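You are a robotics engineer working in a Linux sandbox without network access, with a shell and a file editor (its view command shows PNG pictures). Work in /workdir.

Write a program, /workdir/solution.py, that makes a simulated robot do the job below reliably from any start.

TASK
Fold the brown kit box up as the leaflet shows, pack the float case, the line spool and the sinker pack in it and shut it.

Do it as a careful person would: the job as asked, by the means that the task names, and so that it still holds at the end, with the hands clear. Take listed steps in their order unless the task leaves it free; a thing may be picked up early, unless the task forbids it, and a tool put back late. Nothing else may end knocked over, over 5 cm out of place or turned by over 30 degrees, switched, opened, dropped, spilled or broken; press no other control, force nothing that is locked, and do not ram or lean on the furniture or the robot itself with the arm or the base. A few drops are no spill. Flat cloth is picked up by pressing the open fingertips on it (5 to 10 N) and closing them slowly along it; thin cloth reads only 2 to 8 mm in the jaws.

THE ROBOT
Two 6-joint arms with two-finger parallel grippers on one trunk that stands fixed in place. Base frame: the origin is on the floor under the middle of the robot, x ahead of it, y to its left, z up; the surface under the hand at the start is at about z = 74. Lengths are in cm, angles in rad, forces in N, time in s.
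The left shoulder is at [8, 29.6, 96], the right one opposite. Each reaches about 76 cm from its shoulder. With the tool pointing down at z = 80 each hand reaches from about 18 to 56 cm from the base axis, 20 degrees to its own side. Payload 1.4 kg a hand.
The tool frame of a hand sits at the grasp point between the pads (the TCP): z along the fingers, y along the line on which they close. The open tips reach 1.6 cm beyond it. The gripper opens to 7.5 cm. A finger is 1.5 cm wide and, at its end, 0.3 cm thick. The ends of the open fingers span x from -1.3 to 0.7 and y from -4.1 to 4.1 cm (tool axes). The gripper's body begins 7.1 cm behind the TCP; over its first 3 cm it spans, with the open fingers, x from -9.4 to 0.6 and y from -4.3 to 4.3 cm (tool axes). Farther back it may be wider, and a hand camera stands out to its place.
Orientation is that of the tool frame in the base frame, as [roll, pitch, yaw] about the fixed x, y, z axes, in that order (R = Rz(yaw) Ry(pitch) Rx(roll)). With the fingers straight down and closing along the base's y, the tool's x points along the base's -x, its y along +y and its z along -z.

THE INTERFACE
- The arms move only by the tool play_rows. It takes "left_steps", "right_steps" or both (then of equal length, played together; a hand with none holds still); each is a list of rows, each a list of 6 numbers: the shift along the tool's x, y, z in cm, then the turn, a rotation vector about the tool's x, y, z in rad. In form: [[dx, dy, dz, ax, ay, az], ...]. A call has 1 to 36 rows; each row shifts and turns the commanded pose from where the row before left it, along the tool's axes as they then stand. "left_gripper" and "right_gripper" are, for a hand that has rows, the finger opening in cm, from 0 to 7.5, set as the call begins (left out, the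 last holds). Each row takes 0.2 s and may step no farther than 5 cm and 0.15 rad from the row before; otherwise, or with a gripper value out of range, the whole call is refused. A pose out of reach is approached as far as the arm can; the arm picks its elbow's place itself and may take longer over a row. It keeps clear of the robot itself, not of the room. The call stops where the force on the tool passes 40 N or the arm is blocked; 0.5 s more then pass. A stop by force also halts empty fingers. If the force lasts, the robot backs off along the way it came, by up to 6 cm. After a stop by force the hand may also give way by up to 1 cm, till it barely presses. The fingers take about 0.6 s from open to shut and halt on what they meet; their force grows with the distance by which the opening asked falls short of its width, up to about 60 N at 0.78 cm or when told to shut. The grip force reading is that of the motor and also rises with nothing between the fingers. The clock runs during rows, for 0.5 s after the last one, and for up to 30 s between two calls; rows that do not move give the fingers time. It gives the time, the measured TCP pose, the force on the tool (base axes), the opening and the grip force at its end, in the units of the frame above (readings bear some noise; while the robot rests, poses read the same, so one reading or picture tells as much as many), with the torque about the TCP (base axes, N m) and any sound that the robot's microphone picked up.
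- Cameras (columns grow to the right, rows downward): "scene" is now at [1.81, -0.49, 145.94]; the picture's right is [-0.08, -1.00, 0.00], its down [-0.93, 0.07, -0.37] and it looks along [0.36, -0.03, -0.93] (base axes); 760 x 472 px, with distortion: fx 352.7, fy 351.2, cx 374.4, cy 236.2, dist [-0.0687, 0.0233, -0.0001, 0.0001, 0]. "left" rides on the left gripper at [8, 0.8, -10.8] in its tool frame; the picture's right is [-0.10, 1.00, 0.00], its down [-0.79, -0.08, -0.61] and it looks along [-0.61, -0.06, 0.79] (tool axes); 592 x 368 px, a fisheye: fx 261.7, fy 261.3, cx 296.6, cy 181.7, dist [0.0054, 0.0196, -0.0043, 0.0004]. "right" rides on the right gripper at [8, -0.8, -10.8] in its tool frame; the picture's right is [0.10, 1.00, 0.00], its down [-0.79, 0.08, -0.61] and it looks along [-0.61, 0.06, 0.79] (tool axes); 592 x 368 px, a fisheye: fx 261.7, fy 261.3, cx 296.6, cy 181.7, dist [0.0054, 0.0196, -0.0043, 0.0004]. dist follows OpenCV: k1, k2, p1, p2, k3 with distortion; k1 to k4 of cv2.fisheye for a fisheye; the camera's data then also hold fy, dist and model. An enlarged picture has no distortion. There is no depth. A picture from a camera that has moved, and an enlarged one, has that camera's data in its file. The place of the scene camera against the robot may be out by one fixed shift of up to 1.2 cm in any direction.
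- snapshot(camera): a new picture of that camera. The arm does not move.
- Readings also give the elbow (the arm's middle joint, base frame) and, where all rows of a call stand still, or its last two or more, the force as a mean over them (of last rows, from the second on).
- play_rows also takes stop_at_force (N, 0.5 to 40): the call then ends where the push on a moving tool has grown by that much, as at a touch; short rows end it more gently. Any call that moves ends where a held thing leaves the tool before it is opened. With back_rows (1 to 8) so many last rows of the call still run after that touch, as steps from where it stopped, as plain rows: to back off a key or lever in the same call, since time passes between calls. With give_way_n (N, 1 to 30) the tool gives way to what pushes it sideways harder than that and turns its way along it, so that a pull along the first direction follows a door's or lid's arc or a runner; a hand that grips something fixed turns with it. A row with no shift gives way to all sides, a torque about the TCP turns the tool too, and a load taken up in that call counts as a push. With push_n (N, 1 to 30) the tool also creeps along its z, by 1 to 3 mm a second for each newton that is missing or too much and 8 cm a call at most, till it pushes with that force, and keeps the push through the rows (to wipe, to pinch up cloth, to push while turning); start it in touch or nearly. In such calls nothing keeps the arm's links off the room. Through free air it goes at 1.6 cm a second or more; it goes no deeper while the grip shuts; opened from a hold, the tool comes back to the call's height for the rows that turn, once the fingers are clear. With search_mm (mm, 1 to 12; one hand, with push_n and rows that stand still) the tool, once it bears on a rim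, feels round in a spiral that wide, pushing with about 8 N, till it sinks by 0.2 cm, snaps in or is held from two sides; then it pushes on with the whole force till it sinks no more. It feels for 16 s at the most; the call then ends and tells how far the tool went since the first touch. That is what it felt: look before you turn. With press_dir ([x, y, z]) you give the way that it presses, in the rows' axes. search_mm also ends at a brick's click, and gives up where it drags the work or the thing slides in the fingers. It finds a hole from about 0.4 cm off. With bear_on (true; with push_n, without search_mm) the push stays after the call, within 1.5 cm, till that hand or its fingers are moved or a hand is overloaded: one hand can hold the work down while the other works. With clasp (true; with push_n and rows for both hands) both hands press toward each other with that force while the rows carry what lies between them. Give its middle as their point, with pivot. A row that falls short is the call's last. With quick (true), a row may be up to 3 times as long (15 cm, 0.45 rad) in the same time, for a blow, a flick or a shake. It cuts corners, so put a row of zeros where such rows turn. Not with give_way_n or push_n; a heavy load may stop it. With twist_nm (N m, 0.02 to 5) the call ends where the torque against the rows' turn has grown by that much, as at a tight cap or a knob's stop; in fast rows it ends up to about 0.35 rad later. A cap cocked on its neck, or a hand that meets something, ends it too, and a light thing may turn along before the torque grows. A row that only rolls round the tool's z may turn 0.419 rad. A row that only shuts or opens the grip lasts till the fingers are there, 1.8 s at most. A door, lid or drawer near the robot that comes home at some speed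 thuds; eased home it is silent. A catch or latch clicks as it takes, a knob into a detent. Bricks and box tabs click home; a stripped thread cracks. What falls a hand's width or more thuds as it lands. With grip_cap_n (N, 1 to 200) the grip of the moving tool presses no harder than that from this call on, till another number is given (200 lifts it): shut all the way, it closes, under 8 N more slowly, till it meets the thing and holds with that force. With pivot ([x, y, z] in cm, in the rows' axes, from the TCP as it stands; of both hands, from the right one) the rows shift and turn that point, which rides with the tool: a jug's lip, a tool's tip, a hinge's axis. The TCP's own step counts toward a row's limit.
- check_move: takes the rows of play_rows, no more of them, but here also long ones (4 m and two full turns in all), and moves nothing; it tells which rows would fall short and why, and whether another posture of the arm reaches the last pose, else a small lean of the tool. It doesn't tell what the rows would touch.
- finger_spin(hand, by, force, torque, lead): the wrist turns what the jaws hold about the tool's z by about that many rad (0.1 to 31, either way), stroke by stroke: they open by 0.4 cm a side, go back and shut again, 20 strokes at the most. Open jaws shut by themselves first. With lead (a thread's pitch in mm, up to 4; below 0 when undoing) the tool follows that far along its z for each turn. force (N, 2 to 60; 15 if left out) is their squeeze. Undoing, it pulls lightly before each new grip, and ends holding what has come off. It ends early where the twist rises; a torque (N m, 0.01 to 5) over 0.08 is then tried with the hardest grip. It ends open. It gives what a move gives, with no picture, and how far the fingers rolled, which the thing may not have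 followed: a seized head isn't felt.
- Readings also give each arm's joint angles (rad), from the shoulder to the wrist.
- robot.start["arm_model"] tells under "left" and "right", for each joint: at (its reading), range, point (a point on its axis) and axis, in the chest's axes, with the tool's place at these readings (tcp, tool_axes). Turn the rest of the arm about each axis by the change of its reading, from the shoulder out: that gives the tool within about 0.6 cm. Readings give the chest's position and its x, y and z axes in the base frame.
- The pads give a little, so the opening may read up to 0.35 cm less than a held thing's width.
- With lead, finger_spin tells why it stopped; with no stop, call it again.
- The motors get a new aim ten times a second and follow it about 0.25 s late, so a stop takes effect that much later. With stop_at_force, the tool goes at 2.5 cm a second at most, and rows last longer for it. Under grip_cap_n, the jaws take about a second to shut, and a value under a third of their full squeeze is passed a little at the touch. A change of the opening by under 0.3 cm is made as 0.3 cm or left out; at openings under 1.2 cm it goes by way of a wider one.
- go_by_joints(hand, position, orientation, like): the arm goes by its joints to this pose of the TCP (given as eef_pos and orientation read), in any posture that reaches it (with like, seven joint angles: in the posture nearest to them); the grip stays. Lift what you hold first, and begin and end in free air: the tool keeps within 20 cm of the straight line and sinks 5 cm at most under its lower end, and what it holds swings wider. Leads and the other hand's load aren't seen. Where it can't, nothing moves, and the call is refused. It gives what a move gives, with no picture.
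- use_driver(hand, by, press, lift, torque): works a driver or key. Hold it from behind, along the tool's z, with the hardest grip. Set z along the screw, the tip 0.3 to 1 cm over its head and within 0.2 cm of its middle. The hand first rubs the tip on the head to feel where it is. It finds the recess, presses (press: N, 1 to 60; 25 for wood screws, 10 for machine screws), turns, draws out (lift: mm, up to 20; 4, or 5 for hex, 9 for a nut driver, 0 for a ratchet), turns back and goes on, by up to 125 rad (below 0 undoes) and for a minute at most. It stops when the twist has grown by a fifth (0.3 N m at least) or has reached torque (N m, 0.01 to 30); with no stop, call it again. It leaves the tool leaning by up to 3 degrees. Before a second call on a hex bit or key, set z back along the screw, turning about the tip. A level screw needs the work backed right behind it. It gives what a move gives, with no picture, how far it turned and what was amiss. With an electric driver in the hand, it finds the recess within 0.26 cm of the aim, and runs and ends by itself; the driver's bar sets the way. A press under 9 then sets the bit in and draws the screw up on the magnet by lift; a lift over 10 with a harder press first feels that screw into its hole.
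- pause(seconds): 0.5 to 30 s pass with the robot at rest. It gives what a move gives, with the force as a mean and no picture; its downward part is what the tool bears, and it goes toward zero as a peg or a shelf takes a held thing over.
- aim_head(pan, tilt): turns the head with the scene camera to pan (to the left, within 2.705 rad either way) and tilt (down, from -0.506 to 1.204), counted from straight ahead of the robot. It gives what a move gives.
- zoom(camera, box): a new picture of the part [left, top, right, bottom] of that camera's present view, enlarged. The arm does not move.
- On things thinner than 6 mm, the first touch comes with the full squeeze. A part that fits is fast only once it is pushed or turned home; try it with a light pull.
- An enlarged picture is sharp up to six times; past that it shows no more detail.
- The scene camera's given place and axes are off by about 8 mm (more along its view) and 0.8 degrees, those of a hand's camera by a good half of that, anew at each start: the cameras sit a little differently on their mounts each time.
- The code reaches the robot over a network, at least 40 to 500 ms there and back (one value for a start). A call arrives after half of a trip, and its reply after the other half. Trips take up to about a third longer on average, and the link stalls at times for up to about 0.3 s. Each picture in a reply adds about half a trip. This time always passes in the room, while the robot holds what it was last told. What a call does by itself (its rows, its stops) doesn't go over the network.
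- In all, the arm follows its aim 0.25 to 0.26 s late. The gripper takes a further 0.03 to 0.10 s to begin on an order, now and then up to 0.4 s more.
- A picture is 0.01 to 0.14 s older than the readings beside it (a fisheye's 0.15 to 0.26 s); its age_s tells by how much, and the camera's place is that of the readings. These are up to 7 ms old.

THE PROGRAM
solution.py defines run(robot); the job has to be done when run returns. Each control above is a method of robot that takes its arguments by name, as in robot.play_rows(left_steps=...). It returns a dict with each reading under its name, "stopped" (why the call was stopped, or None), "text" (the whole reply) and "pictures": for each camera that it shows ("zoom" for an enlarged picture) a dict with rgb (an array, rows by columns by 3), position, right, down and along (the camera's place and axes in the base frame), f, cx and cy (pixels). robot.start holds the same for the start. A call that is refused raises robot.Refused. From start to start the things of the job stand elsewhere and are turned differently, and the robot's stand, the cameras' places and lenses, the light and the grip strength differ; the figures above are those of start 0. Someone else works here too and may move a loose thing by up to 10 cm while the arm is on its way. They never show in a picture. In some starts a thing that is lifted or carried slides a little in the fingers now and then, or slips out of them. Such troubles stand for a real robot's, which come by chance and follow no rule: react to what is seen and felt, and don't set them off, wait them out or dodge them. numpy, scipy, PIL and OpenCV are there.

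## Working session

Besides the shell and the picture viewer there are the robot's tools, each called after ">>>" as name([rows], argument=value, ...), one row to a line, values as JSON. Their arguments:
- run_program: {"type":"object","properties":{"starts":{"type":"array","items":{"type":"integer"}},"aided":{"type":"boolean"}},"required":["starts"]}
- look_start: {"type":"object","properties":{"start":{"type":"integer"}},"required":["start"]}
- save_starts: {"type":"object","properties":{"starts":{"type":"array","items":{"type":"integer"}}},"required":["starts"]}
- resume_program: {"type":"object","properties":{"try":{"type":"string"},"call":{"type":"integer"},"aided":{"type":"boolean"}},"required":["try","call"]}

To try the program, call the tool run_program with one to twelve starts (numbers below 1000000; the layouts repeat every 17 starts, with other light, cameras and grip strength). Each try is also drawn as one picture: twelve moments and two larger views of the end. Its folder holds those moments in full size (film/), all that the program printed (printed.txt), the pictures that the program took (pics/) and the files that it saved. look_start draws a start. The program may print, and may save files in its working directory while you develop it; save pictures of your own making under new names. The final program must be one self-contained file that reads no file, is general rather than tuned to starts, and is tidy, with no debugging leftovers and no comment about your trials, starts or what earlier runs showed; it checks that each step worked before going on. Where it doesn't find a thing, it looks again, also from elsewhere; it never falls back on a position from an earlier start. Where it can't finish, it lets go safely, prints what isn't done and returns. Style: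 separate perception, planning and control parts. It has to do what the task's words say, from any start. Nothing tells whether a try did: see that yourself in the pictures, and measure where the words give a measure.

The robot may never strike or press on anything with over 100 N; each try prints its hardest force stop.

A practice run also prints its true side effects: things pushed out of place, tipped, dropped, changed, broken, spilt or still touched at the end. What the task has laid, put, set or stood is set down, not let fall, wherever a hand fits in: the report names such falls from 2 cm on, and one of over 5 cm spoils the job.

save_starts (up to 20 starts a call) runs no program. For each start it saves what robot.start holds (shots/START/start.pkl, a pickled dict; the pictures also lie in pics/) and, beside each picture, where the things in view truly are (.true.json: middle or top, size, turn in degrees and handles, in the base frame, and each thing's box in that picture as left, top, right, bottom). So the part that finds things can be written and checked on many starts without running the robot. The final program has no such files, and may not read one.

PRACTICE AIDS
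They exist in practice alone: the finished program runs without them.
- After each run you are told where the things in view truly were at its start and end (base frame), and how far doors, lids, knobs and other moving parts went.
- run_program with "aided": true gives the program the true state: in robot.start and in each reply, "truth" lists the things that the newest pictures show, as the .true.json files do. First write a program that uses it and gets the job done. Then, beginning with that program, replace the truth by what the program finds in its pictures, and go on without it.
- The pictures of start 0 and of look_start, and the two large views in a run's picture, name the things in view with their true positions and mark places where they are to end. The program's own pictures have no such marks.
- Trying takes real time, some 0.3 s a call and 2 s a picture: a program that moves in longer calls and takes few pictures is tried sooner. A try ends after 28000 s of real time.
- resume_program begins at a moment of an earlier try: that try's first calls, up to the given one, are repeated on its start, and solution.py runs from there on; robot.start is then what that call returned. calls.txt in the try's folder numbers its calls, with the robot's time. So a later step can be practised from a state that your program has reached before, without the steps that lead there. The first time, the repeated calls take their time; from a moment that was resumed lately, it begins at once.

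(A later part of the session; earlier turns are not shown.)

```bash
cd /workdir; sed -n 331,720p src/e_plan.py
```

```text
        for share, off in ((0, 3), (1, 0), (2, 0)):
            yield self.bent(box, share), room.stance(hand, self.pose(box, share, off), self.OPENING, *walls), beside


class Shutting:
    """One hand's open jaws sweep the lid over and end astride its hinge, where they back the box.
    The other hand's shut fingertips first back the front wall, and then tuck the flap in."""

    TILT, SPREAD, RAISED = 65, 29, 64      # the hand's greatest tilt; the lid's angles with the jaws spread, and for tucking
    TUCKED = {"back": 90, "lid": 76, "flap": 108}

    def __init__(self, pusher, tucker):
        self.pusher, self.tucker = pusher, tucker
        self.on_pusher, self.on_tucker = pusher.on_tool(-3.9), tucker.on_tool(0.3)

    @classmethod
    def raising(cls, fork, box, off=0.0, opening=0.0):
        """The lower fingertip stands `off` behind the top of the upright back wall."""
        return fork.pose(box, box.point(0, 8.3 + off, 4.2), -cls.TILT, opening / 2)

    @staticmethod
    def pushing(fork, box, lid):
        """The lower fingertip stands on the upright back wall, and the upper one on the lid."""
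        tilt = max(35, np.degrees(np.arccos(0.876 * sind(lid))))
        point = box.folded({"back": 90, "lid": lid}).on_panel("lid", 0, 13.26 + 7.65 * cosd(tilt) / sind(lid), 0)
        return fork.pose(box, point, -tilt, -3.9)

    @staticmethod
    def overhang(box):
        """How far behind the back wall's place the jaws are clear of the leaning lid."""
        return box.local(box.on_panel("lid", 0, 28.55))[1] - 8.3 - np.interp(box.angles["back"] + box.angles["lid"], (35, 60), (3, 6))

    @staticmethod
    def backing(fork, box, off=0.0):
        return fork.pose(box, box.point(0, -8.35 - off, 4.2), 45, 0.3)

    @staticmethod
    def tucking(fork, box, off=0.0):
        return fork.pose(box, box.on_panel("flap", 0, 31.4, -off), 45, 0.3)

    @staticmethod
    def pressing(fork, box, height):
        return fork.pose(box, box.point(0, -5.8, 5.4 + height), 30, 0)

    @classmethod
    def pusher_moments(cls, room, box, fork):
        for lid in (cls.SPREAD, cls.RAISED, 88):
            yield (box.folded({"back": 90, "lid": lid}),
                   room.stance(fork.hand, cls.pushing(fork, box, lid), 7.5, "lid", "back", "back ear+", "back ear-"))
        yield box, room.stance(fork.hand, cls.raising(fork, box, cls.overhang(box)), 0, "lid")

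    @classmethod
    def tucker_moments(cls, room, box, fork):
        raised, tucked = box.folded({"back": 90, "lid": cls.RAISED}), box.folded(cls.TUCKED)
        for state, pose in ((raised, cls.backing(fork, box, 2)), (raised, cls.tucking(fork, raised, 2)), (tucked, cls.tucking(fork, tucked))):
            yield state, room.stance(fork.hand, pose, 0, "flap", "front", "top", "inner", "front ear+", "front ear-", "lid")


class Pick:
    """Jaws astride an item, turned on it by `roll` and leaning about their own line by `lean`."""

    def __init__(self, hand, roll, lean):
        self.hand, self.roll, self.lean = hand, roll, lean
        self.R = turn(UP, roll) @ frame(vec(sind(lean), 0, -cosd(lean)), vec(-1, 0, 0))

    def __repr__(self):
        return f"{self.hand} pick roll {self.roll} lean {self.lean}"

    @classmethod
    def options(cls, name):
        rolls = range(0, 360, 30 if name == "line spool" else 180)
        return [(abs(lean - 5) / 60, cls(hand, roll, lean)) for hand in HANDS for roll in rolls for lean in (-15, 0, 15, 30, 40)]

    def pose(self, item, height=0.0):
        low = 0.4 + 0.7 * abs(sind(self.lean)) - item.size[2] / 2
        return tool_at(item.centre + (low + height) * UP, item.R @ self.R)

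    def load(self, item):
        p, R = self.pose(item)
        return (item.outline() - p) @ R

    def stance(self, room, item, height, opening):
        return room.stance(self.hand, self.pose(item, height), opening, item.name, "base")


# ======================================================================================
# Planning: the steps
# ======================================================================================

def places(room, box, near, shifts=(-9, -6, -3, 0, 3, 6, 9, 12, -12), turns=(0, -15, 15)):
    """(cost, box) pairs of free places on the table round the place `near`."""
    for dx, dy, turned in itertools.product(shifts, shifts, turns):
        place = Box.on_table(near.origin[0] + dx, near.origin[1] + dy, near.yaw + turned, box.angles)
        crowding = room.crowding(place)
        if crowding < 0.8 or dx == dy == turned == 0:
            yield crowding + np.hypot(dx, dy) / 30 + abs(turned) / 100, place


def middle(room, box):
    """The place at which both hands reach the box best."""
    return Box.on_table(max(39, room.edge + 8), box.origin[1], 180 * round(box.yaw / 180))


def lid_hand(box):
    return "right" if box.way(0, 1, 0)[1] < 0 else "left"


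def handle_options(hand, steeps=(25, 35)):
    return [(abs(lean) / 50 + abs(steep - 35 * (min(steeps) > 0)) / 60, (Grip(hand, "flap", 0, lean, facing), steep))
            for lean in (-30, -15, 0, 15, 30) for facing in (1, -1) for steep in steeps]


def rate_taking(room, box, grip, steep):
    return room.worst((box, room.reaching(grip, box, steep, back)) for back in (4, 0))


def plan_handle(room, box):
    return cheapest(handle_options(lid_hand(box)), lambda option: rate_taking(room, box, *option), "take the flap")[1]


def plan_front_handle(room, box):
    grips = [(cost, Grip(fork.hand, "front", 0, -fork.lean, -fork.facing, 3.0)) for cost, fork in Fork.options(other(lid_hand(box)), box)]
    return cheapest(grips, lambda grip: room.worst([(box, room.holding(grip, box))]), "take the front wall")[1]


def plan_ear_handle(room, box):
    options = [option for ear in ("back ear+", "back ear-") for option in ear_options(lid_hand(box), ear) if option[1][1] == 0]
    return cheapest(options, lambda option: rate_taking(room, box, *option), "take a back ear")[1]


def rate_press(room, box, hand, v, moments, given=None):
    """The cost of a hand's pinning the box down through the other hand's moments, and how it does so."""
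    def rate(press):
        stance = press.stance(room, box)
        return room.worst([*((state, stance, beside) for state, beside, _ in moments), (box, press.stance(room, box, 7))])

    cost, press = (0, given) if given else cheapest(Press.options(hand, v), rate)
    return (cost / 2 if press else IMPOSSIBLE), press


def plan_lid_lift(room, box):
    """Where to slide the blank first, how to hold its base there, and how to lift its lid."""
    hand, found = lid_hand(box), {}

    def rate_place(place):
        crowding = max(room.crowding(LidLift.bent(place, angle)) for angle in (20, 32, LidLift.TOP))
        cost, fork = cheapest(Fork.options(hand, box), lambda fork: room.worst(LidLift(fork).moments(room, place)))
        cost += cheapest(handle_options(hand), lambda option: rate_taking(room, place.folded({"lid": 17}), *option))[0]
        if cost >= IMPOSSIBLE or crowding > 0.85:
            return IMPOSSIBLE
        raised, beside, _ = next(LidLift(fork).moments(room, place))
        effort, press = cheapest(Press.options(other(hand), 0), lambda press: room.worst(
            [(raised, press.stance(room, place), beside), *((box, press.stance(room, box, height)) for height in (0, 5))]))
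        found[place] = press, LidLift(fork)
        return cost + effort / 2

    options = [(cost + 0.4 * (np.linalg.norm(place.origin - box.origin) > 1), place)
               for cost, place in places(room, box, box, turns=(0,))]
    place = cheapest(options, rate_place, "lift the lid")[1]
    return (place, *found[place])


def plan_side_wall(room, box, handle, side):
    """Where the handle hand shows a side wall to the other hand, and how the two then fold it.

    Returns the box's place, the grip, how steeply it is taken, and the box's roll at the begin and end."""
    panel, hand = SIDE[side], other(handle.hand)

    @functools.cache
    def rolled(place, degrees):
        state = place.rolled(side, degrees)
        holding = room.holding(handle, state)
        return state, holding, max(room.worst([(state, holding)]), IMPOSSIBLE * (room.crowding(state) > 1))

    @functools.cache
    def rate_pose(place, grip, roll, angle, steep, back):
        state, holding, strain = rolled(place, roll)
        state = state.folded({panel: angle})
        stance = room.reaching(grip, state, steep, back) if back or steep else room.holding(grip, state)
        return IMPOSSIBLE if strain >= IMPOSSIBLE else max(strain, room.worst([(state, stance, holding)]))

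    def rate(option):
        place, grip, steep, up, down = option
        worst, begin = 0.0, box.angles[panel]
        for moment in ((down, OVERFOLD, 0, 0), (up, begin, steep, 4), (up, begin, steep, 0),
                       ((up + down) / 2, 85, 0, 4), ((up + down) / 2, 85, 0, 0)):
            worst = max(worst, rate_pose(place, grip, *moment))
            if worst >= IMPOSSIBLE:
                break
        return worst

    grips = [Grip(hand, panel, -lean / 10, lean, facing) for lean in (-30, -15, 0, 15, 30) for facing in (1, -1)]
    options = [(cost + abs(grip.lean) / 100 + (up - down) / 120 + (steep - 35) / 50, (place, grip, steep, up, down))
               for cost, place in places(room, box, middle(room, box)) for grip in grips
               for up, steep in ((15, 35), (15, 45), (30, 45), (45, 45)) for down in (0, -20, -40)]
    return cheapest(options, rate, "fold the " + panel)[1]


def overfold(panel):
    return {"wing": 155, "back": 156}.get(panel[:4], OVERFOLD)


def ear_options(hand, ear):
    """(cost, (grip, steep)) pairs.  Jaws whose slanted side faces the crease lean away from it, clear of the wall."""
    away = PANELS[ear][2] @ Grip(hand, ear, 0, 0, 1).sideways
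    grips = [(lean / 100, Grip(hand, ear, 0.2 * away, lean * away, -away, 2.0)) for lean in (0, 15)]
    grips += [(abs(lean - 20) / 100, Grip(hand, ear, 0.5 * away, lean * away, away, 1.7)) for lean in (20, 30, 40)]
    return [(cost + steep / 100, (grip, steep)) for cost, grip in grips for steep in (0, 25)]


def ear_moments(room, box, grip, steep, beside=None):
    for back in (0, 4):
        yield box, room.reaching(grip, box, steep, back), beside
    for angle in (overfold(grip.panel), 45, 90):
        state = box.folded({grip.panel: angle})
        yield state, room.holding(grip, state), beside


def plan_rolling_in(room, box, handle, ear):
    """Where the handle hand holds the box, and how the other hand rolls an ear or a wing in."""
    found = {}

    def rate(place):
        holding = room.holding(handle, place)
        strain = room.worst([(place, holding)])
        if strain < IMPOSSIBLE:
            cost, found[place] = cheapest(ear_options(other(handle.hand), ear),
                                          lambda option: room.worst(ear_moments(room, place, *option, holding)))
            return strain + cost
        return IMPOSSIBLE

    place = cheapest(places(room, box, middle(room, box), (-6, -3, 0, 3, 6, 9), (0, -15, 15, -30, 30, -45, 45)), rate, "fold the " + ear)[1]
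    return (place, *found[place])


def rate_back_ears(room, box, press=None):
    """The cost, how one hand pins the box down, and the (grip, steep) with which the other rolls each back ear in."""
    hand, total, ways, moments = lid_hand(box), 0.0, {}, []
    beside = press and press.stance(room, box)
    for ear in ("back ear+", "back ear-"):
        if box.angles[ear] < 85:
            cost, ways[ear] = cheapest(ear_options(hand, ear), lambda option: room.worst(ear_moments(room, box, *option, beside)))
            if cost >= IMPOSSIBLE:
                return IMPOSSIBLE, None, None
            total, moments = total + cost, moments + list(ear_moments(room, box, *ways[ear]))
    effort, press = rate_press(room, box, other(hand), -11.5, moments, press)
    return total + effort, press, ways


def rate_front(room, box, press=None):
    """The cost, how one hand pins the box down, and the grip and the fork with which the other folds the front."""
    def lifting(grip):
        for posture in (FRONT_UP, FRONT_HELD, FRONT_LET_GO):
            yield box.folded(posture), room.holding(grip, box.folded(posture)), None
        for back in (4, 0):
            yield box.pitched(PITCH), room.reaching(grip, box.pitched(PITCH), 20, back), None

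    hand, flat = other(lid_hand(box)), box.angles["front"] < 30
    raised = box.folded(FRONT_LET_GO) if flat else box
    grips = [(abs(lean) / 50, Grip(hand, "inner", 0, lean, facing)) for lean in (-30, -15, 0, 15, 30) for facing in (1, -1)]
    one, grip = cheapest(grips, lambda grip: room.worst(lifting(grip))) if flat else (0, None)
    two, fork = cheapest(Fork.options(hand, box), lambda fork: room.worst(RollOver(fork).moments(room, raised)))
    if one + two >= IMPOSSIBLE:
        return IMPOSSIBLE, None, None, None
    moments = [next(RollOver(fork).moments(room, raised))] + ([next(lifting(grip))] if flat else [])
    effort, press = rate_press(room, box, other(hand), 3, moments, press)
    return one + two + effort, press, grip, fork


def feasible(rating, what):
    if rating[0] >= IMPOSSIBLE:
        raise Trouble(f"no way to {what}")
    return rating[1:]


def plan_back_ears(room, box, press):
    return feasible(rate_back_ears(room, box, press), "fold the back ears")


def plan_front(room, box, press=None):
    return feasible(rate_front(room, box, press), "fold the front wall")


def plan_rest_place(room, box, handle):
    """Where the handle hand leaves the box for its back ears and its front wall."""
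    def rate(place):
        cost = room.worst([(place, room.holding(handle, place))])
        if cost < IMPOSSIBLE:
            cost += rate_back_ears(room, place.folded({"lid": 13, "flap": 20}))[0]
        if cost < IMPOSSIBLE:
            cost += rate_front(room, place.folded({"back ear+": 90, "back ear-": 90}))[0]
        return cost

    return cheapest(places(room, box, middle(room, box), (-6, -3, 0, 3, 6), (0, -15, 15, -30, 30)), rate, "set the box down")[1]


def plan_flap_grip(room, box, handle, postures):
    """Where the handle hand holds the box, and how the other hand takes the flap and leads it through some postures."""
    found = {}

    def moments(place, grip, steep, holding):
        for posture in postures:
            yield place.folded(posture), room.holding(grip, place.folded(posture)), holding
        for back in (4, 0):
            yield place, room.reaching(grip, place, steep, back), holding

    def rate(place):
        holding = room.holding(handle, place)
        strain = room.worst([(place, holding)])
        if strain < IMPOSSIBLE:
            options = handle_options(other(handle.hand), (0, 20) if box.angles["back"] + box.angles["lid"] > 40 else (25, 35))
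            cost, found[place] = cheapest(options, lambda option: room.worst(moments(place, *option, holding)))
            return strain + cost
        return IMPOSSIBLE

    place = cheapest(places(room, box, middle(room, box), (-6, -3, 0, 3, 6, 9), (0, -15, 15, -30, 30)), rate, "take the flap")[1]
    return (place, *found[place])


def rate_shutting(room, box):
    one, pusher = cheapest(Fork.options(lid_hand(box), box), lambda fork: room.worst(Shutting.pusher_moments(room, box, fork)))
    two, tucker = cheapest(Fork.options(other(lid_hand(box)), box), lambda fork: room.worst(Shutting.tucker_moments(room, box, fork)))
    return one + two, pusher, tucker


def plan_shutting(room, box):
    return Shutting(*feasible(rate_shutting(room, box), "shut the lid"))


def in_box(box, name, slot, turned):
    return Item(name, *box.point(*slot, 0)[:2], box.yaw + turned, CARD)


def rate_item(room, box, item, slot):
    """The cost, how a hand picks an item, and how it is turned in the box."""
    @functools.cache
    def taking(pick):
        return room.worst((box, pick.stance(room, item, height, 7.5)) for height in (0, 7))

    def rate(option):
        pick, turned = option
        goal = in_box(box, item.name, slot, turned)
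        return taking(pick) >= IMPOSSIBLE and IMPOSSIBLE or taking(pick) + room.worst(
            (box, pick.stance(room, goal, height, item.size[1] + 0.6)) for height in (0, 7))

    turns = range(0, 360, 180 if item.name == "float case" else 90)
    cost, option = cheapest([(cost, (pick, turned - pick.roll * (item.name == "line spool")))
                             for cost, pick in Pick.options(item.name) for turned in turns], rate)
    return cost, *(option or (None, None))


def plan_item(room, box, item, slot):
    return feasible(rate_item(room, box, item, slot), "pack the " + item.name)


def plan_layout(room, box):
    """name -> (u, v) of its place in the box."""
    layouts = [(0, {"float case": (0, 3.4 * v), "line spool": (3.5 * u, -2.9 * v), "sinker pack": (-3.5 * u, -2.9 * v)})
               for u in (1, -1) for v in (1, -1)]
    return cheapest(layouts, lambda layout: sum(rate_item(room, box, item, layout[name])[0] for name, item in room.items.items()),
                    "pack the box")[1]


def plan_last_place(room, box, handle):
    """Where the handle hand leaves the box to be packed and shut."""
    def rate(place):
        cost = room.worst([(place, room.holding(handle, place))])
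        return cost if cost >= IMPOSSIBLE else cost + rate_shutting(room, place)[0]

    return cheapest(places(room, box, middle(room, box), (-6, -3, 0, 3, 6), (0, -15, 15)), rate, "set the box down")[1]


def plan_views(room, box, hand, count=7):
    """Tool poses, as unlike one another as can be, from which a hand's camera sees the flat blank."""
    rng, stances = np.random.default_rng(0), []
    for _ in range(500):
        ahead, left, roll = rng.uniform((-1.0, -1.0, 0), (1.0, 1.0, 360))
        R = frame(-vec(ahead, left, 1), vec(cosd(roll), sind(roll), 0))
        along = R @ vec(-0.61, 0, 0.79)
        eye = box.point(*rng.uniform((-8, -10), (8, 22)), 0) - along * rng.uniform(24, 30)
        stance = room.stance(hand, tool_at(eye, R, Calibration.CAMERA), 7.5)
        if along[2] < -0.55 and stance.pose[0][2] > TABLE_Z + 7 and room.strain(box, stance) < 0.1:
            stances.append(stance)
    chosen = stances[:1]
    while len(chosen) < min(count, len(stances)):
        chosen.append(max(stances, key=lambda s: min(np.linalg.norm(s.joints - t.joints) for t in chosen)))
    return [stance.pose for stance in sorted(chosen, key=lambda stance: stance.joints[5])]
```

```bash
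cd /workdir; cat src/f_arm.py src/g_eyes.py src/h_job.py src/i_seeing.py
```

```text
# ======================================================================================
# Control: the arms
# ======================================================================================

class Stopped(Trouble):
    """A move ended early or fell short."""


class Arms:
    """Turns true tool poses into rows, and readings into true tool poses."""

    LAG = np.radians([0.12, 0.38, 0.18, 0.26, 0.25, 0.2])      # by which friction holds each joint back

    def __init__(self, robot):
        self.robot, self.reply = robot, robot.start
        self.kinematics = {hand: Kinematics(robot.start, hand) for hand in HANDS}
        self.calibration = {hand: Calibration(self.kinematics[hand]) for hand in HANDS}
        self.aim, self.sent, self.heading, self.laden, self.clicks = {}, {}, {}, {}, 0
        for hand in HANDS:
            self.restart(hand)

    def restart(self, hand):
        self.aim[hand], self.sent[hand], self.heading[hand] = self.pose(hand), self.reading(hand), np.zeros(6)

    def realign(self, hand):
        """In free air the tool stands where it is commanded to; take a mismatch as an error in what was sent."""
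        (p, R), (q, Q) = self.pose(hand), self.aim[hand]
        if np.linalg.norm(p - q) > 0.3 or np.linalg.norm(rotvec(R @ Q.T)) > 0.02:
            self.sent[hand] = self.sent[hand][0] + p - q, R @ Q.T @ self.sent[hand][1]

    def recalibrate(self, calibration):
        self.calibration = calibration
        for hand, kinematics in self.kinematics.items():
            self.aim[hand], kinematics.limits = self.pose(hand), kinematics.ranges + calibration[hand].zeros[:, None]

    def reading(self, hand):
        return (np.array(self.reply[hand + "_eef_pos"], float),
                Rotation.from_euler("xyz", self.reply[hand + "_orientation"]).as_matrix())

    def joints(self, hand):
        return np.array(self.reply[hand + "_joint angles"])[Kinematics.JOINTS]

    def pose(self, hand):
        return self.kinematics[hand].offset(self.reading(hand), self.joints(hand), self.calibration[hand].zeros)

    def tip(self, hand, on_tool=(0.0, 0.0, 1.6)):
        p, R = self.pose(hand)
        return p + R @ on_tool

    def force(self, hand):
        return np.array(self.reply[hand + "_ft_force"], float)

    def opening(self, hand):
        return self.reply[hand + "_gripper_width"]

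    def squeeze(self, hand):
        return self.reply[hand + "_finger_force"]

    def rows(self, hand, poses):
        kinematics, rows = self.kinematics[hand], []
        last = kinematics.solve(self.aim[hand])[0]
        for pose in poses:
            q = kinematics.solve(pose)[0]
            self.heading[hand] = np.clip(self.heading[hand] + (q - last) / 0.004, -1, 1)
            p, R = self.sent[hand]
            goal = kinematics.offset(pose, q, self.LAG * self.heading[hand] - self.calibration[hand].zeros)
            shift, spin = R.T @ (goal[0] - p), rotvec(R.T @ goal[1])
            shift, spin = (v * min(1.0, most / (np.linalg.norm(v) + 1e-9)) for v, most in ((shift, 4.95), (spin, 0.149)))
            rows.append([*map(float, shift), *map(float, spin)])
            self.aim[hand], self.sent[hand], last = pose, (p + R @ shift, R @ rot(spin)), q
        return rows

    def play(self, paths, grips=None, **options):
        """Take each hand through its poses, the hands in step; raises Stopped where an arm did not follow."""
        last, dense = {hand: self.aim[hand] for hand in paths}, {hand: [] for hand in paths}
        for poses in zip(*paths.values()):
            n = max(len(straight(last[hand], pose, 4.5, 0.125)) for hand, pose in zip(paths, poses))
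            for hand, pose in zip(paths, poses):
                dense[hand] += straight(last[hand], pose, 4.5, 0.125, n)
                last[hand] = pose
        options.update({hand + "_gripper": float(np.clip(width, 0, 7.5)) for hand, width in (grips or {}).items()})
        while dense[hand]:
            steps = {hand + "_steps": self.rows(hand, poses[:36]) for hand, poses in dense.items()}
            self.reply = self.robot.play_rows(**steps, **options)
            stopped, short = self.reply["stopped"], [hand for hand in paths for key in self.reply if key.startswith(hand + " hand out of reach")]
            self.clicks += self.reply["text"].count("click")
            resting = {hand: [self.aim[hand]] * 2 for hand in HANDS if hand not in paths}
            for hand in HANDS if stopped else short:
                self.restart(hand)
            brushed = re.search(r"row (\d+) \((\w+) hand\): the held thing left", stopped or "")
            if brushed and brushed[2] not in self.laden:
                if resting:
                    self.play(resting)
                return self.play({hand: poses[int(brushed[1]) - 1:] for hand, poses in dense.items()}, **options)
            if stopped or short:
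                raise Stopped(stopped or f"{short[0]} hand out of reach")
            dense = {hand: poses[36:] for hand, poses in dense.items()}

    def follow(self, hand, poses, grip=None, **options):
        self.play({hand: poses}, None if grip is None else {hand: grip}, **options)

    def go(self, hand, pose, rows=1, step=3.0, **options):
        self.follow(hand, straight(self.aim[hand], pose, step, rows=rows), **options)

    def hold_still(self, hand, rows=2, **options):
        self.follow(hand, [self.aim[hand]] * rows, **options)

    def wait(self, seconds):
        self.reply = self.robot.pause(seconds=seconds)

    def pushing(self, hand, pose, force, on_tool=(0.0, 0.0, 1.6)):
        return self.kinematics[hand].pushing(pose, force, pose[0] + pose[1] @ on_tool)


# ======================================================================================
# Perception: taking pictures
# ======================================================================================

class Eyes:
    """Takes pictures whose cameras are corrected by the calibration."""

    def __init__(self, arms):
        self.arms, self.scene_error = arms, (np.zeros(3), np.eye(3))

    def picture(self, camera, part=None):
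        arms = self.arms
        reply = arms.robot.zoom(camera=camera, box=part) if part else arms.robot.snapshot(camera=camera)
        picture = reply["pictures"]["zoom" if part else camera]
        shift, D = (self.scene_error if camera == "scene"
                    else arms.calibration[camera].view(arms.reading(camera), arms.joints(camera)))
        return {**picture, "position": shift + D @ picture["position"],
                **{axis: D @ picture[axis] for axis in ("right", "down", "along")}}


# ======================================================================================
# Control: handling the box
# ======================================================================================

class Handling:
    """The box as it is believed to stand, the hands' holds on it, and the moves that all steps share."""

    def __init__(self, robot):
        self.arms = Arms(robot)
        self.eyes = Eyes(self.arms)
        self.room = self.box = self.press = None
        self.grips = self.arms.laden

    # ---- free moves

    def beside(self, hand):
        """The stance of the other arm."""
        return self.room.stance(other(hand), self.arms.pose(other(hand)), self.arms.opening(other(hand)))

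    def travel(self, hand, pose, opening=None):
        arms = self.arms
        path = route(self.room, self.box, hand, arms.aim[hand], pose, max(opening or 0, arms.opening(hand)), self.beside(hand))
        arms.follow(hand, path + [pose], opening, **({} if opening is None else {"grip_cap_n": 200}))
        arms.realign(hand)

    def park(self, hand):
        if np.linalg.norm(self.arms.aim[hand][0] - PARKED[hand][0]) > 3:
            self.travel(hand, PARKED[hand])

    def withdraw(self, hand, by):
        """Shift a hand, as far as it reaches."""
        poses = straight(self.arms.aim[hand], shifted(self.arms.aim[hand], by), 1.5)
        poses = list(itertools.takewhile(lambda pose: self.room.within_reach(hand, pose), poses))
        if poses:
            self.arms.follow(hand, poses)

    def make_way(self, hand, moments):
        """Move a free hand aside if it is in the way at one of these (box, the other arm's stance) moments."""
        def in_the_way(pose):
            stance = self.room.stance(hand, pose, self.arms.opening(hand))
            stance.room *= 2
            return max(self.room.strain(box, stance, beside) for box, beside in moments) > 0.3

        if in_the_way(self.arms.aim[hand]):
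            aside = vec(0, 1 if hand == "left" else -1, 0)
            poses = (shifted(self.arms.aim[hand], far * unit(way)) for far in (6, 12) for way in (UP, UP + aside, aside))
            self.travel(hand, next(itertools.filterfalse(in_the_way, poses), PARKED[hand]))

    def approach(self, hand, pose_at, opening, **doubts):
        """Go to a pose that depends on the box's place and look from there, till the box is where it was expected."""
        for _ in range(3):
            pose = pose_at(self.box)
            if other(hand) not in self.grips and not self.press:
                self.make_way(other(hand), [(self.box, self.room.stance(hand, pose, opening or 0))])
            self.travel(hand, pose, opening)
            self.look(hand, **doubts)
            if np.linalg.norm(pose_at(self.box)[0] - pose[0]) < 3:
                return
        raise Trouble("the box does not stay in its place")

    # ---- pinching

    def take(self, grip, steep):
        """Pinch a panel, coming `steep` degrees steeper than it stands; the panel turns up into the jaws."""
        arms, hand = self.arms, grip.hand
        self.approach(hand, lambda box: backed(grip.steep(box, steep), 4), grip.opening(steep))
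        arms.follow(hand, [backed(grip.steep(self.box, steep), back) for back in (4, 2.6, 1.3, 0, 0)])
        self.box = self.box.folded({grip.panel: self.box.angles[grip.panel] + steep})
        arms.go(hand, grip.pose(self.box), rows=4, grip=0, grip_cap_n=200)
        arms.hold_still(hand, 1, grip=0)
        self.grips[hand] = grip
        self.check_grips()

    def check_grips(self):
        for hand, grip in list(self.grips.items()):
            if not 0.1 < self.arms.opening(hand) < 1.2:
                del self.grips[hand]
                raise Trouble(f"the {hand} hand does not hold the {grip.panel}")

    def release(self, hand, opening=4.0):
        self.arms.hold_still(hand, 1, grip=opening)
        self.grips.pop(hand, None)
        self.withdraw(hand, -4.5 * self.arms.aim[hand][1][:, 2])

    def carry(self, *states, pulls=(0, 0), step=2.5, angle=0.09):
        """Take the box through the given states, with all hands that grip it.

        The hands pull the lid taut between them, with a force that runs through the values of `pulls`."""
        boxes = []
        for goal in states:
            last = (boxes or [self.box])[-1]
            between = [last.toward(goal, share) for share in (0, 0.5, 1)]
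            n = max(sum(len(straight(grip.pose(a), grip.pose(b), step, angle)) for a, b in zip(between, between[1:]))
                    for grip in self.grips.values())
            boxes += [last.toward(goal, i / n) for i in range(1, n + 1)]
        paths, shares = {}, np.linspace(0, 1, len(boxes) + 1)[1:]
        for hand, grip in self.grips.items():
            q, Q = grip.pose(self.box)
            p, R = (q, Q) if pulls[0] else self.arms.aim[hand]
            tensions = np.interp(shares, np.linspace(0, 1, len(pulls)), pulls) * (1 if grip.panel == "flap" else -1)
            paths[hand] = []
            for box, share, tension in zip(boxes, shares, tensions):
                t, T = grip.pose(box)
                pose = t + (p - q) * (1 - share), rot(rotvec(R @ Q.T) * (1 - share)) @ T
                paths[hand].append(self.arms.kinematics[hand].pushing(pose, box.place("lid")[1][:, 1] * tension, box.on_panel("lid", 0, 28.55)))
        try:
            self.arms.play(paths)
        finally:
            self.box = min([self.box] + boxes, key=lambda box: sum(apart(grip.pose(box), self.arms.pose(hand)) for hand, grip in self.grips.items()))
        self.box = boxes[-1]
        self.check_grips()

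    def bring(self, place):
        """Carry the box to a place with the one hand that grips it, the other hand making way."""
        (holder, grip), = self.grips.items()
        states = [self.box.toward(place, share) for share in (0.25, 0.5, 0.75, 1)]
        self.make_way(other(holder), [(state, self.room.holding(grip, state)) for state in states])
        self.carry(place)

    def crease(self, rest, over, pull=0):
        """Fold by way of `rest` to `over`, let the crease set, and come back."""
        self.carry(rest, over, pulls=(0, pull, pull, pull))
        self.arms.wait(7)
        self.carry(rest, pulls=(pull, 0))

    # ---- pinning

    def hold_down(self, press, place=None):
        """Pin the box to the table, after sliding it to `place`."""
        arms, hand, high = self.arms, press.hand, 3 if self.box.angles["side+"] < 20 else 7

        def pressing(box, force):
            return arms.pushing(hand, press.pose(box), force, press.on_tool)

        self.approach(hand, lambda box: press.pose(box, high), 0)
        arms.follow(hand, [press.pose(self.box, height) for height in (high, 3, 1.8, 0.9, 0.5)])
        self.press = press
        if place and np.linalg.norm(place.origin - self.box.origin) > 1.5:
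            arms.go(hand, pressing(self.box, -10 * UP), rows=3)
            arms.go(hand, pressing(place, 4 * unit(place.origin - self.box.origin) - 10 * UP), step=1.0)
            self.box = place
        arms.go(hand, pressing(self.box, -22 * UP), rows=4)

    def let_up(self):
        hand, self.press = self.press.hand, None
        pose = self.arms.pose(hand)
        self.arms.follow(hand, [shifted(pose, 0.6 * UP)])
        self.withdraw(hand, (4.5 if self.box.angles["side+"] < 20 else 7.5) * UP)

    def let_go(self):
        """Set the box down if it is held, and take both hands off it."""
        for move in (self.lower, self.open_hands, *(functools.partial(self.park, hand) for hand in HANDS)):
            with contextlib.suppress(Trouble):
                move()

    def lower(self):
        for hand, grip in list(self.grips.items()):
            if not 0.1 < self.arms.opening(hand) < 1.2 or len(self.grips) > 1 and hand == list(self.grips)[-1]:
                self.release(hand)
                self.box = self.box.folded({grip.panel: 0.55 * self.box.angles[grip.panel]})
        if self.grips and self.box.R[2, 2] < cosd(4):
            self.bring(self.box.levelled())

    def open_hands(self):
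        if self.press:
            self.let_up()
        for hand in HANDS:
            if np.linalg.norm(self.arms.aim[hand][0] - PARKED[hand][0]) > 3:
                self.release(hand, max(3.0, self.arms.opening(hand)))
        self.box = self.box.levelled()


class Seeing(Handling):
    def check_fold(self, panel, least):
        self.look(None, **{panel: 15})
        if self.box.angles[panel] < least:
            raise Trouble(f"the {panel} has sprung back")

    def survey(self):
        pass

    def calibrate(self):
        """Look at the flat blank from many sides, to learn the arms' errors."""
        arms, sightings = self.arms, []
        for hand in HANDS:
            for pose in plan_views(self.room, self.box, hand):
                self.travel(hand, pose, 7.5)
                seen, points = fit_box(self.eyes.picture(hand), self.box)
                if points > 60:
                    sightings.append((hand, arms.reading(hand), arms.joints(hand), seen))
            self.park(hand)
        calibration, self.box, misfits = calibrate(arms.kinematics, sightings, self.box)
        arms.recalibrate(calibration)
        print('cal', misfits.round(1), self.box.origin - truth.box.origin, self.box.yaw - truth.box.yaw)
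        print('CAL', [calibration[hand].errors.round(4).tolist() for hand in HANDS])
```

```bash
cd /workdir; cat src/j_steps.py
```

```text
# ======================================================================================
# Control: the steps of the job
# ======================================================================================

class Job(Seeing):

    def __init__(self, robot):
        super().__init__(robot)
        self.layout = None

    # ---- handles

    def raise_lid(self):
        """Hold the base down and lift the lid by the flap's cut edge, till it stays clear of the table."""
        place, press, lift = plan_lid_lift(self.room, self.box)
        arms, hand = self.arms, lift.fork.hand
        self.hold_down(press, place)
        self.approach(hand, lambda box: lift.pose(box, 0, 1, 4), lift.OPENING)
        box = self.box

        def lifting(angle, along, across, beyond=0.0):
            force = lift.bent(box, angle).place("lid")[1] @ vec(0, -along, across)
            return arms.pushing(hand, lift.pose(box, angle, beyond), force, lift.on_tool)

        arms.follow(hand, [lift.pose(box, 0, 1, height) for height in (4, 2.5, 1.2, 0.5)] + [lifting(0, 0, -3, 1)] * 2)
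        arms.go(hand, lifting(0, 9, -3), rows=6)
        arms.go(hand, lifting(0, 8, 0), rows=2)
        arms.follow(hand, [lifting(angle, 7, min(1.5, angle / 7)) for angle in (0.5, 1, 2, 3, *np.linspace(5, lift.TOP, 20))])
        arms.follow(hand, [lifting(angle, 3.5, 0) for angle in np.linspace(lift.TOP, lift.LET_GO + 2, 8)]
                    + [lift.pose(box, lift.LET_GO, 1.5), lift.pose(box, lift.LET_GO, 1.5, 4)])
        self.box = box.folded({"lid": 13})
        self.let_up()
        self.look(hand)
        if self.box.angles["back"] + self.box.angles["lid"] < LEAST_LIFT:
            raise Trouble("the lid has not come up")

    def hold_flap(self):
        """The flap is the box's handle till the ears are in."""
        hand = lid_hand(self.box)
        if hand not in self.grips:
            if self.box.angles["back"] + self.box.angles["lid"] < LEAST_LIFT:
                self.raise_lid()
            self.take(*plan_handle(self.room, self.box))
        return self.grips[hand]

    def hold_front(self):
        """The double front wall is the box's handle from then on."""
        hand = other(lid_hand(self.box))
        if hand not in self.grips:
            self.take(plan_front_handle(self.room, self.box), 0)
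        return self.grips[hand]

    # ---- folding

    def fold_side_wall(self, side):
        handle, panel = self.hold_flap(), SIDE[side]
        place, grip, steep, up, down = plan_side_wall(self.room, self.box.folded(CARRIED), handle, side)
        self.bring(place)
        self.carry(place.rolled(side, up))
        self.take(grip, steep)
        self.crease(place.rolled(side, (up + down) / 2).folded({panel: 85}), place.rolled(side, down).folded({panel: OVERFOLD}))
        self.release(grip.hand)
        self.bring(place.folded({panel: 83}))
        self.check_fold(panel, 70)

    def roll_in(self, grip, steep):
        """Fold an ear or a wing by rolling the hand that pinches it."""
        self.take(grip, steep)
        box, over = self.box, overfold(grip.panel)
        self.crease(box.folded({grip.panel: 0.6 * over - 2}), box.folded({grip.panel: over}))

    def fold_front_ear(self, ear):
        place, grip, steep = plan_rolling_in(self.room, self.box.folded(LOWERED), self.hold_flap(), ear)
        self.bring(place)
        self.roll_in(grip, steep)
        self.release(grip.hand)

    def set_down(self):
        handle = self.hold_flap()
        place = plan_rest_place(self.room, self.box.folded(LOWERED), handle)
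        self.bring(place)
        self.carry(place.folded({"lid": 8, "flap": 32}))
        self.release(handle.hand)
        self.box = self.box.folded({"lid": 12, "flap": 20})
        self.look(handle.hand)

    def fold_back_ear(self, ear):
        """The hand keeps hold of the ear."""
        hand = lid_hand(self.box)
        if hand in self.grips:
            self.release(hand)
        press, ways = plan_back_ears(self.room, self.box, self.press)
        if not self.press:
            self.hold_down(press)
        self.roll_in(*ways[ear])

    def raise_front(self):
        """One hand tips the box by a back ear, so that the other gets hold of the front's free edge and folds it up."""
        hand = lid_hand(self.box)
        if hand not in self.grips:
            self.take(*plan_ear_handle(self.room, self.box))
        if self.press:
            self.let_up()
        press, grip, _ = plan_front(self.room, self.box)
        flat = self.box
        self.travel(grip.hand, backed(grip.steep(flat.pitched(PITCH), 20), 6), grip.opening(20))
        self.carry(flat.pitched(PITCH))
        self.take(grip, 20)
        self.carry(flat.folded(FRONT_HELD))
        self.release(hand)
        self.hold_down(press)
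        self.crease(self.box.folded(FRONT_LET_GO), self.box.folded(FRONT_UP))
        self.release(grip.hand)
        self.box = self.box.folded({"front": 51, "top": 2, "inner": 2})
        self.check_fold("front", 35)

    def roll_over(self):
        """Roll the wall top and the inner wall over the ears, and end with the jaws astride the double wall."""
        press, _, fork = plan_front(self.room, self.box, self.press)
        arms, hand, way = self.arms, fork.hand, RollOver(fork)
        if not self.press:
            self.hold_down(press)
        self.approach(hand, lambda box: way.pose(box, 0, 3), way.OPENING)
        box = self.box

        def pushing(share):
            normal = way.bent(box, share).place("inner")[1][:, 2]
            force = np.interp(share, (0, 0.3, 0.9, 1.2, 2), (0, 2, 4, 8, 11))
            return arms.pushing(hand, way.pose(box, share), force * normal, way.on_tool)

        self.box = box.folded({"front": 53, "top": 53, "inner": 41})
        arms.follow(hand, [way.pose(box, 0, off) for off in (3, 2, 1)] + [pushing(share) for share in np.linspace(0, 2, 24)])
        for tilt, height, opening in ((30, 3.6, 4.2), (20, 3.0, 3.8), (10, 2.6, 3.4), (0, 2.3, 3.0)):
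            arms.go(hand, arms.pushing(hand, way.astride(box, tilt, height, opening), box.way(0, 2, -7)), rows=3, grip=opening)
        self.seat_tabs(way)
        self.box = box.folded(FRONT_DONE)
        handle = Grip(hand, "front", 0, -fork.lean, -fork.facing, 3.0)
        arms.hold_still(hand, 1, grip=2.4, grip_cap_n=200)
        arms.go(hand, handle.pose(self.box), rows=3)
        arms.hold_still(hand, 1, grip=0)
        self.grips[hand] = handle
        self.let_up()

    def seat_tabs(self, way):
        """Work the inner wall up to the front wall by squeezing them low down, and push it down till its tabs click."""
        arms, hand, clicks = self.arms, way.fork.hand, self.arms.clicks
        for attempt in range(8):
            arms.go(hand, way.astride(self.box, 0, max(1.3, 2.3 - attempt / 2), 1.0), rows=3, grip=2.2, grip_cap_n=200)
            arms.hold_still(hand, 1, grip=0)
            if arms.opening(hand) < 1.1:
                arms.hold_still(hand, 1, grip=0, grip_cap_n=10)
                here = arms.pose(hand)
                for force in (10, 15, 20):
                    if arms.clicks < clicks + 2:
                        arms.go(hand, arms.pushing(hand, shifted(here, -force / 50 * UP), -force * UP), rows=2)
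                arms.go(hand, arms.pose(hand), rows=2)
            if arms.clicks >= clicks + 2:
                return
        raise Trouble("the tabs have not clicked")

    def fold_by_flap(self, over, let_go, rest, pull=0):
        place, grip, steep = plan_flap_grip(self.room, self.box, self.hold_front(), (over, let_go))
        self.bring(place)
        self.take(grip, steep)
        self.crease(self.box.folded(let_go), self.box.folded(over), pull)
        self.release(grip.hand)
        self.box = self.box.folded(rest)
        self.look(grip.hand, back=12, lid=12)

    def raise_back_wall(self):
        self.fold_by_flap(BACK_UP, BACK_LET_GO, BACK_REST, pull=9)
        if self.box.angles["back"] < 12:
            raise Trouble("the back wall has not come up")

    def fold_wing(self, wing):
        place, grip, steep = plan_rolling_in(self.room, self.box, self.hold_front(), wing)
        self.bring(place)
        self.roll_in(grip, steep)
        self.release(grip.hand)
        self.check_fold(wing, 80)

    def fold_flap(self):
        lid = {name: self.box.angles[name] for name in ("back", "lid")}
        self.fold_by_flap(FLAP_OVER, {**lid, "flap": 72}, {**lid, "flap": 66})
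        self.check_fold("flap", 45)

    def leave_box(self):
        handle = self.hold_front()
        self.bring(plan_last_place(self.room, self.box, handle))
        self.release(handle.hand, 3.0)
        self.look(handle.hand)

    # ---- packing

    def pack(self, name):
        arms, room = self.arms, self.room
        if name not in room.items:
            return
        self.layout = self.layout or plan_layout(room, self.box)
        for _ in range(4):
            item = room.items[name]
            pick, turned = plan_item(room, self.box, item, self.layout[name])
            hand = pick.hand
            self.park(other(hand))
            self.travel(hand, pick.pose(item, 7), 7.5)
            self.look_at_item(name, hand)
            if apart(pick.pose(room.items[name]), pick.pose(item)) < 3:
                break
        item = room.items[name]
        arms.follow(hand, [pick.pose(item, height) for height in (7, 5, 3, 1.5, 0.6, 0, 0)])
        arms.hold_still(hand, 1, grip=0, grip_cap_n=25)
        self.check_item(hand, item)
        room.loads[hand] = pick.load(room.items.pop(name))
        arms.follow(hand, [pick.pose(item, height) for height in (0.5, 1.5, 3, 5)])
        self.check_item(hand, item)
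        self.approach(hand, lambda box: pick.pose(in_box(box, name, self.layout[name], turned), 7), None)
        self.check_item(hand, item)
        goal = in_box(self.box, name, self.layout[name], turned)
        arms.follow(hand, [pick.pose(goal, height) for height in (7, 5.5, 4, 2.5, 1.3, 0.5, 0, -0.3, -0.3)])
        self.check_item(hand, item)
        if arms.pose(hand)[0][2] > pick.pose(goal)[0][2] + 1.0:
            raise Trouble(f"the {name} does not go down into the box")
        arms.hold_still(hand, 2, grip=item.size[1] + 0.8)
        room.loads[hand] = NO_LOAD
        arms.follow(hand, [pick.pose(goal, height) for height in (0.5, 1.5, 3, 5, 7.5)])

    def check_item(self, hand, item):
        if abs(self.arms.opening(hand) - item.size[1]) > 0.8:
            self.room.loads[hand] = NO_LOAD
            raise Trouble(f"the {hand} hand does not hold the {item.name}")

    # ---- shutting

    def shut(self):
        way = plan_shutting(self.room, self.box)
        self.approach(way.pusher.hand, lambda box: way.raising(way.pusher, box, way.overhang(box)), 0)
        self.approach(way.tucker.hand, lambda box: way.backing(way.tucker, box, 2.5), 0)
        self.sweep_lid(way)
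        self.tuck_flap(way)
        self.press_lid(way)

    def pushing_lid(self, way, lid, backing=0.0):
        """The pusher's aim with the lid at this angle, while it backs the box with a force."""
        force = 2.6 * self.box.folded({"back": 90, "lid": lid}).place("lid")[1][:, 2] + self.box.way(0, -backing, 0)
        return self.arms.pushing(way.pusher.hand, way.pushing(way.pusher, self.box, lid), force, way.on_pusher)

    def sweep_lid(self, way):
        """Push the back wall up against the other hand, spread the jaws onto the lid, and turn it down till the wings are in."""
        arms, box, pusher, tucker = self.arms, self.box, way.pusher, way.tucker

        def backing(force):
            return arms.pushing(tucker.hand, way.backing(tucker, box), box.way(0, force, 0), way.on_tucker)

        def raising(off, opening, force):
            return arms.pushing(pusher.hand, way.raising(pusher, box, off, opening), box.way(0, -force, 0), pusher.on_tool(opening / 2))

        arms.go(tucker.hand, backing(0), rows=4)
        arms.go(pusher.hand, raising(6, 0, 0), step=1.5)
        shares = np.r_[np.linspace(0, 1, 13), 1]
        arms.play({pusher.hand: [raising(6 - 6 * share, 0, 7 * share) for share in shares], tucker.hand: [backing(7 * share) for share in shares]})
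        if box.local(arms.tip(pusher.hand))[1] - box.local(arms.tip(tucker.hand))[1] > 17.8:
            raise Trouble("the back wall does not come up")
        for opening in (2.5, 5, 7.5):
            arms.go(pusher.hand, raising(0, opening, 7), grip=opening)
        arms.follow(pusher.hand, [self.pushing_lid(way, lid, 5.5) for lid in np.linspace(way.SPREAD, way.RAISED, 18)])
        arms.play({pusher.hand: [self.pushing_lid(way, way.RAISED, force) for force in (4, 2, 0, 0)],
                   tucker.hand: [backing(force) for force in (5, 3, 1, 0)]})
        self.box = box.folded({"back": 90, "lid": way.RAISED + 2})
        self.look(tucker.hand, back=1)
        if self.box.angles["lid"] < way.RAISED - 10:
            raise Trouble("the wings have not gone in")

    def tuck_flap(self, way):
        """Push the flap in past the front wall, and lower the lid till the flap is caught behind that wall."""
        arms, box, pusher, tucker = self.arms, self.box, way.pusher, way.tucker
        bent, tucked = box.folded({"flap": way.TUCKED["flap"]}), box.folded(way.TUCKED)

        def tucking(state, force):
            return arms.pushing(tucker.hand, way.tucking(tucker, state), force * state.place("flap")[1][:, 2], way.on_tucker)

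        arms.follow(tucker.hand, [way.backing(tucker, box, 2.5), way.tucking(tucker, box, 2), way.tucking(tucker, box, 0.5)])
        shares = np.linspace(0, 1, 9)[1:]
        arms.play({pusher.hand: [self.pushing_lid(way, way.RAISED, 3.5 * share) for share in shares],
                   tucker.hand: [tucking(box.toward(bent, share), 3.5 * share) for share in shares]})
        arms.play({pusher.hand: [self.pushing_lid(way, way.RAISED + (80 - way.RAISED) * share, 3.5) for share in shares],
                   tucker.hand: [tucking(bent.toward(tucked, share), 3.5) for share in shares]})
        arms.go(pusher.hand, self.pushing_lid(way, 85, 3.5), rows=3)
        arms.play({pusher.hand: [self.pushing_lid(way, 85, force) for force in (3, 2, 1, 0)],
                   tucker.hand: [tucking(tucked, force) for force in (2, 1, 0)] + [shifted(way.tucking(tucker, tucked, 2), UP)]})
        self.box = box.folded({"lid": 86, "flap": 90})

    def press_lid(self, way):
        arms, box, tucker = self.arms, self.box, way.tucker
        arms.follow(tucker.hand, [shifted(arms.aim[tucker.hand], 4 * UP), way.pressing(tucker, box, 4)])
        self.look(tucker.hand, back=1, flap=15)
        if self.box.angles["lid"] < 78:
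            raise Trouble("the flap has not gone in")
        arms.go(tucker.hand, way.pressing(tucker, box, 0), rows=5)
        arms.go(tucker.hand, arms.pushing(tucker.hand, way.pressing(tucker, box, 0), -7 * UP), rows=4)
        self.withdraw(way.pusher.hand, box.way(0, 3, 6))
        arms.wait(8)
        arms.follow(tucker.hand, [way.pressing(tucker, box, height) for height in (0, 1, 3, 6)])
        arms.wait(3)
        self.box = box.folded({"lid": 90})
        self.look(tucker.hand, back=3)
        if self.box.angles["back"] + self.box.angles["lid"] < 175:
            raise Trouble("the lid does not stay shut")

    def steps(self):
        """(what, how) pairs, in their order."""
        def each(words, method, *things):
            return [(words.format(thing), functools.partial(method, thing)) for thing in things]

        return [("find the things", self.survey),
                *each("fold side wall {:+}", self.fold_side_wall, 1, -1),
                *each("fold {}", self.fold_front_ear, "front ear+", "front ear-"),
                ("set the box down", self.set_down),
                *each("fold {}", self.fold_back_ear, "back ear+", "back ear-"),
                ("fold the front wall", self.raise_front),
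                ("lock the inner wall", self.roll_over),
                ("fold the back wall", self.raise_back_wall),
                *each("fold {}", self.fold_wing, "wing+", "wing-"),
                ("fold the flap", self.fold_flap),
                ("put the box ready for packing", self.leave_box),
                *each("pack the {}", self.pack, *Item.SIZES),
                ("shut the lid", self.shut)]
```

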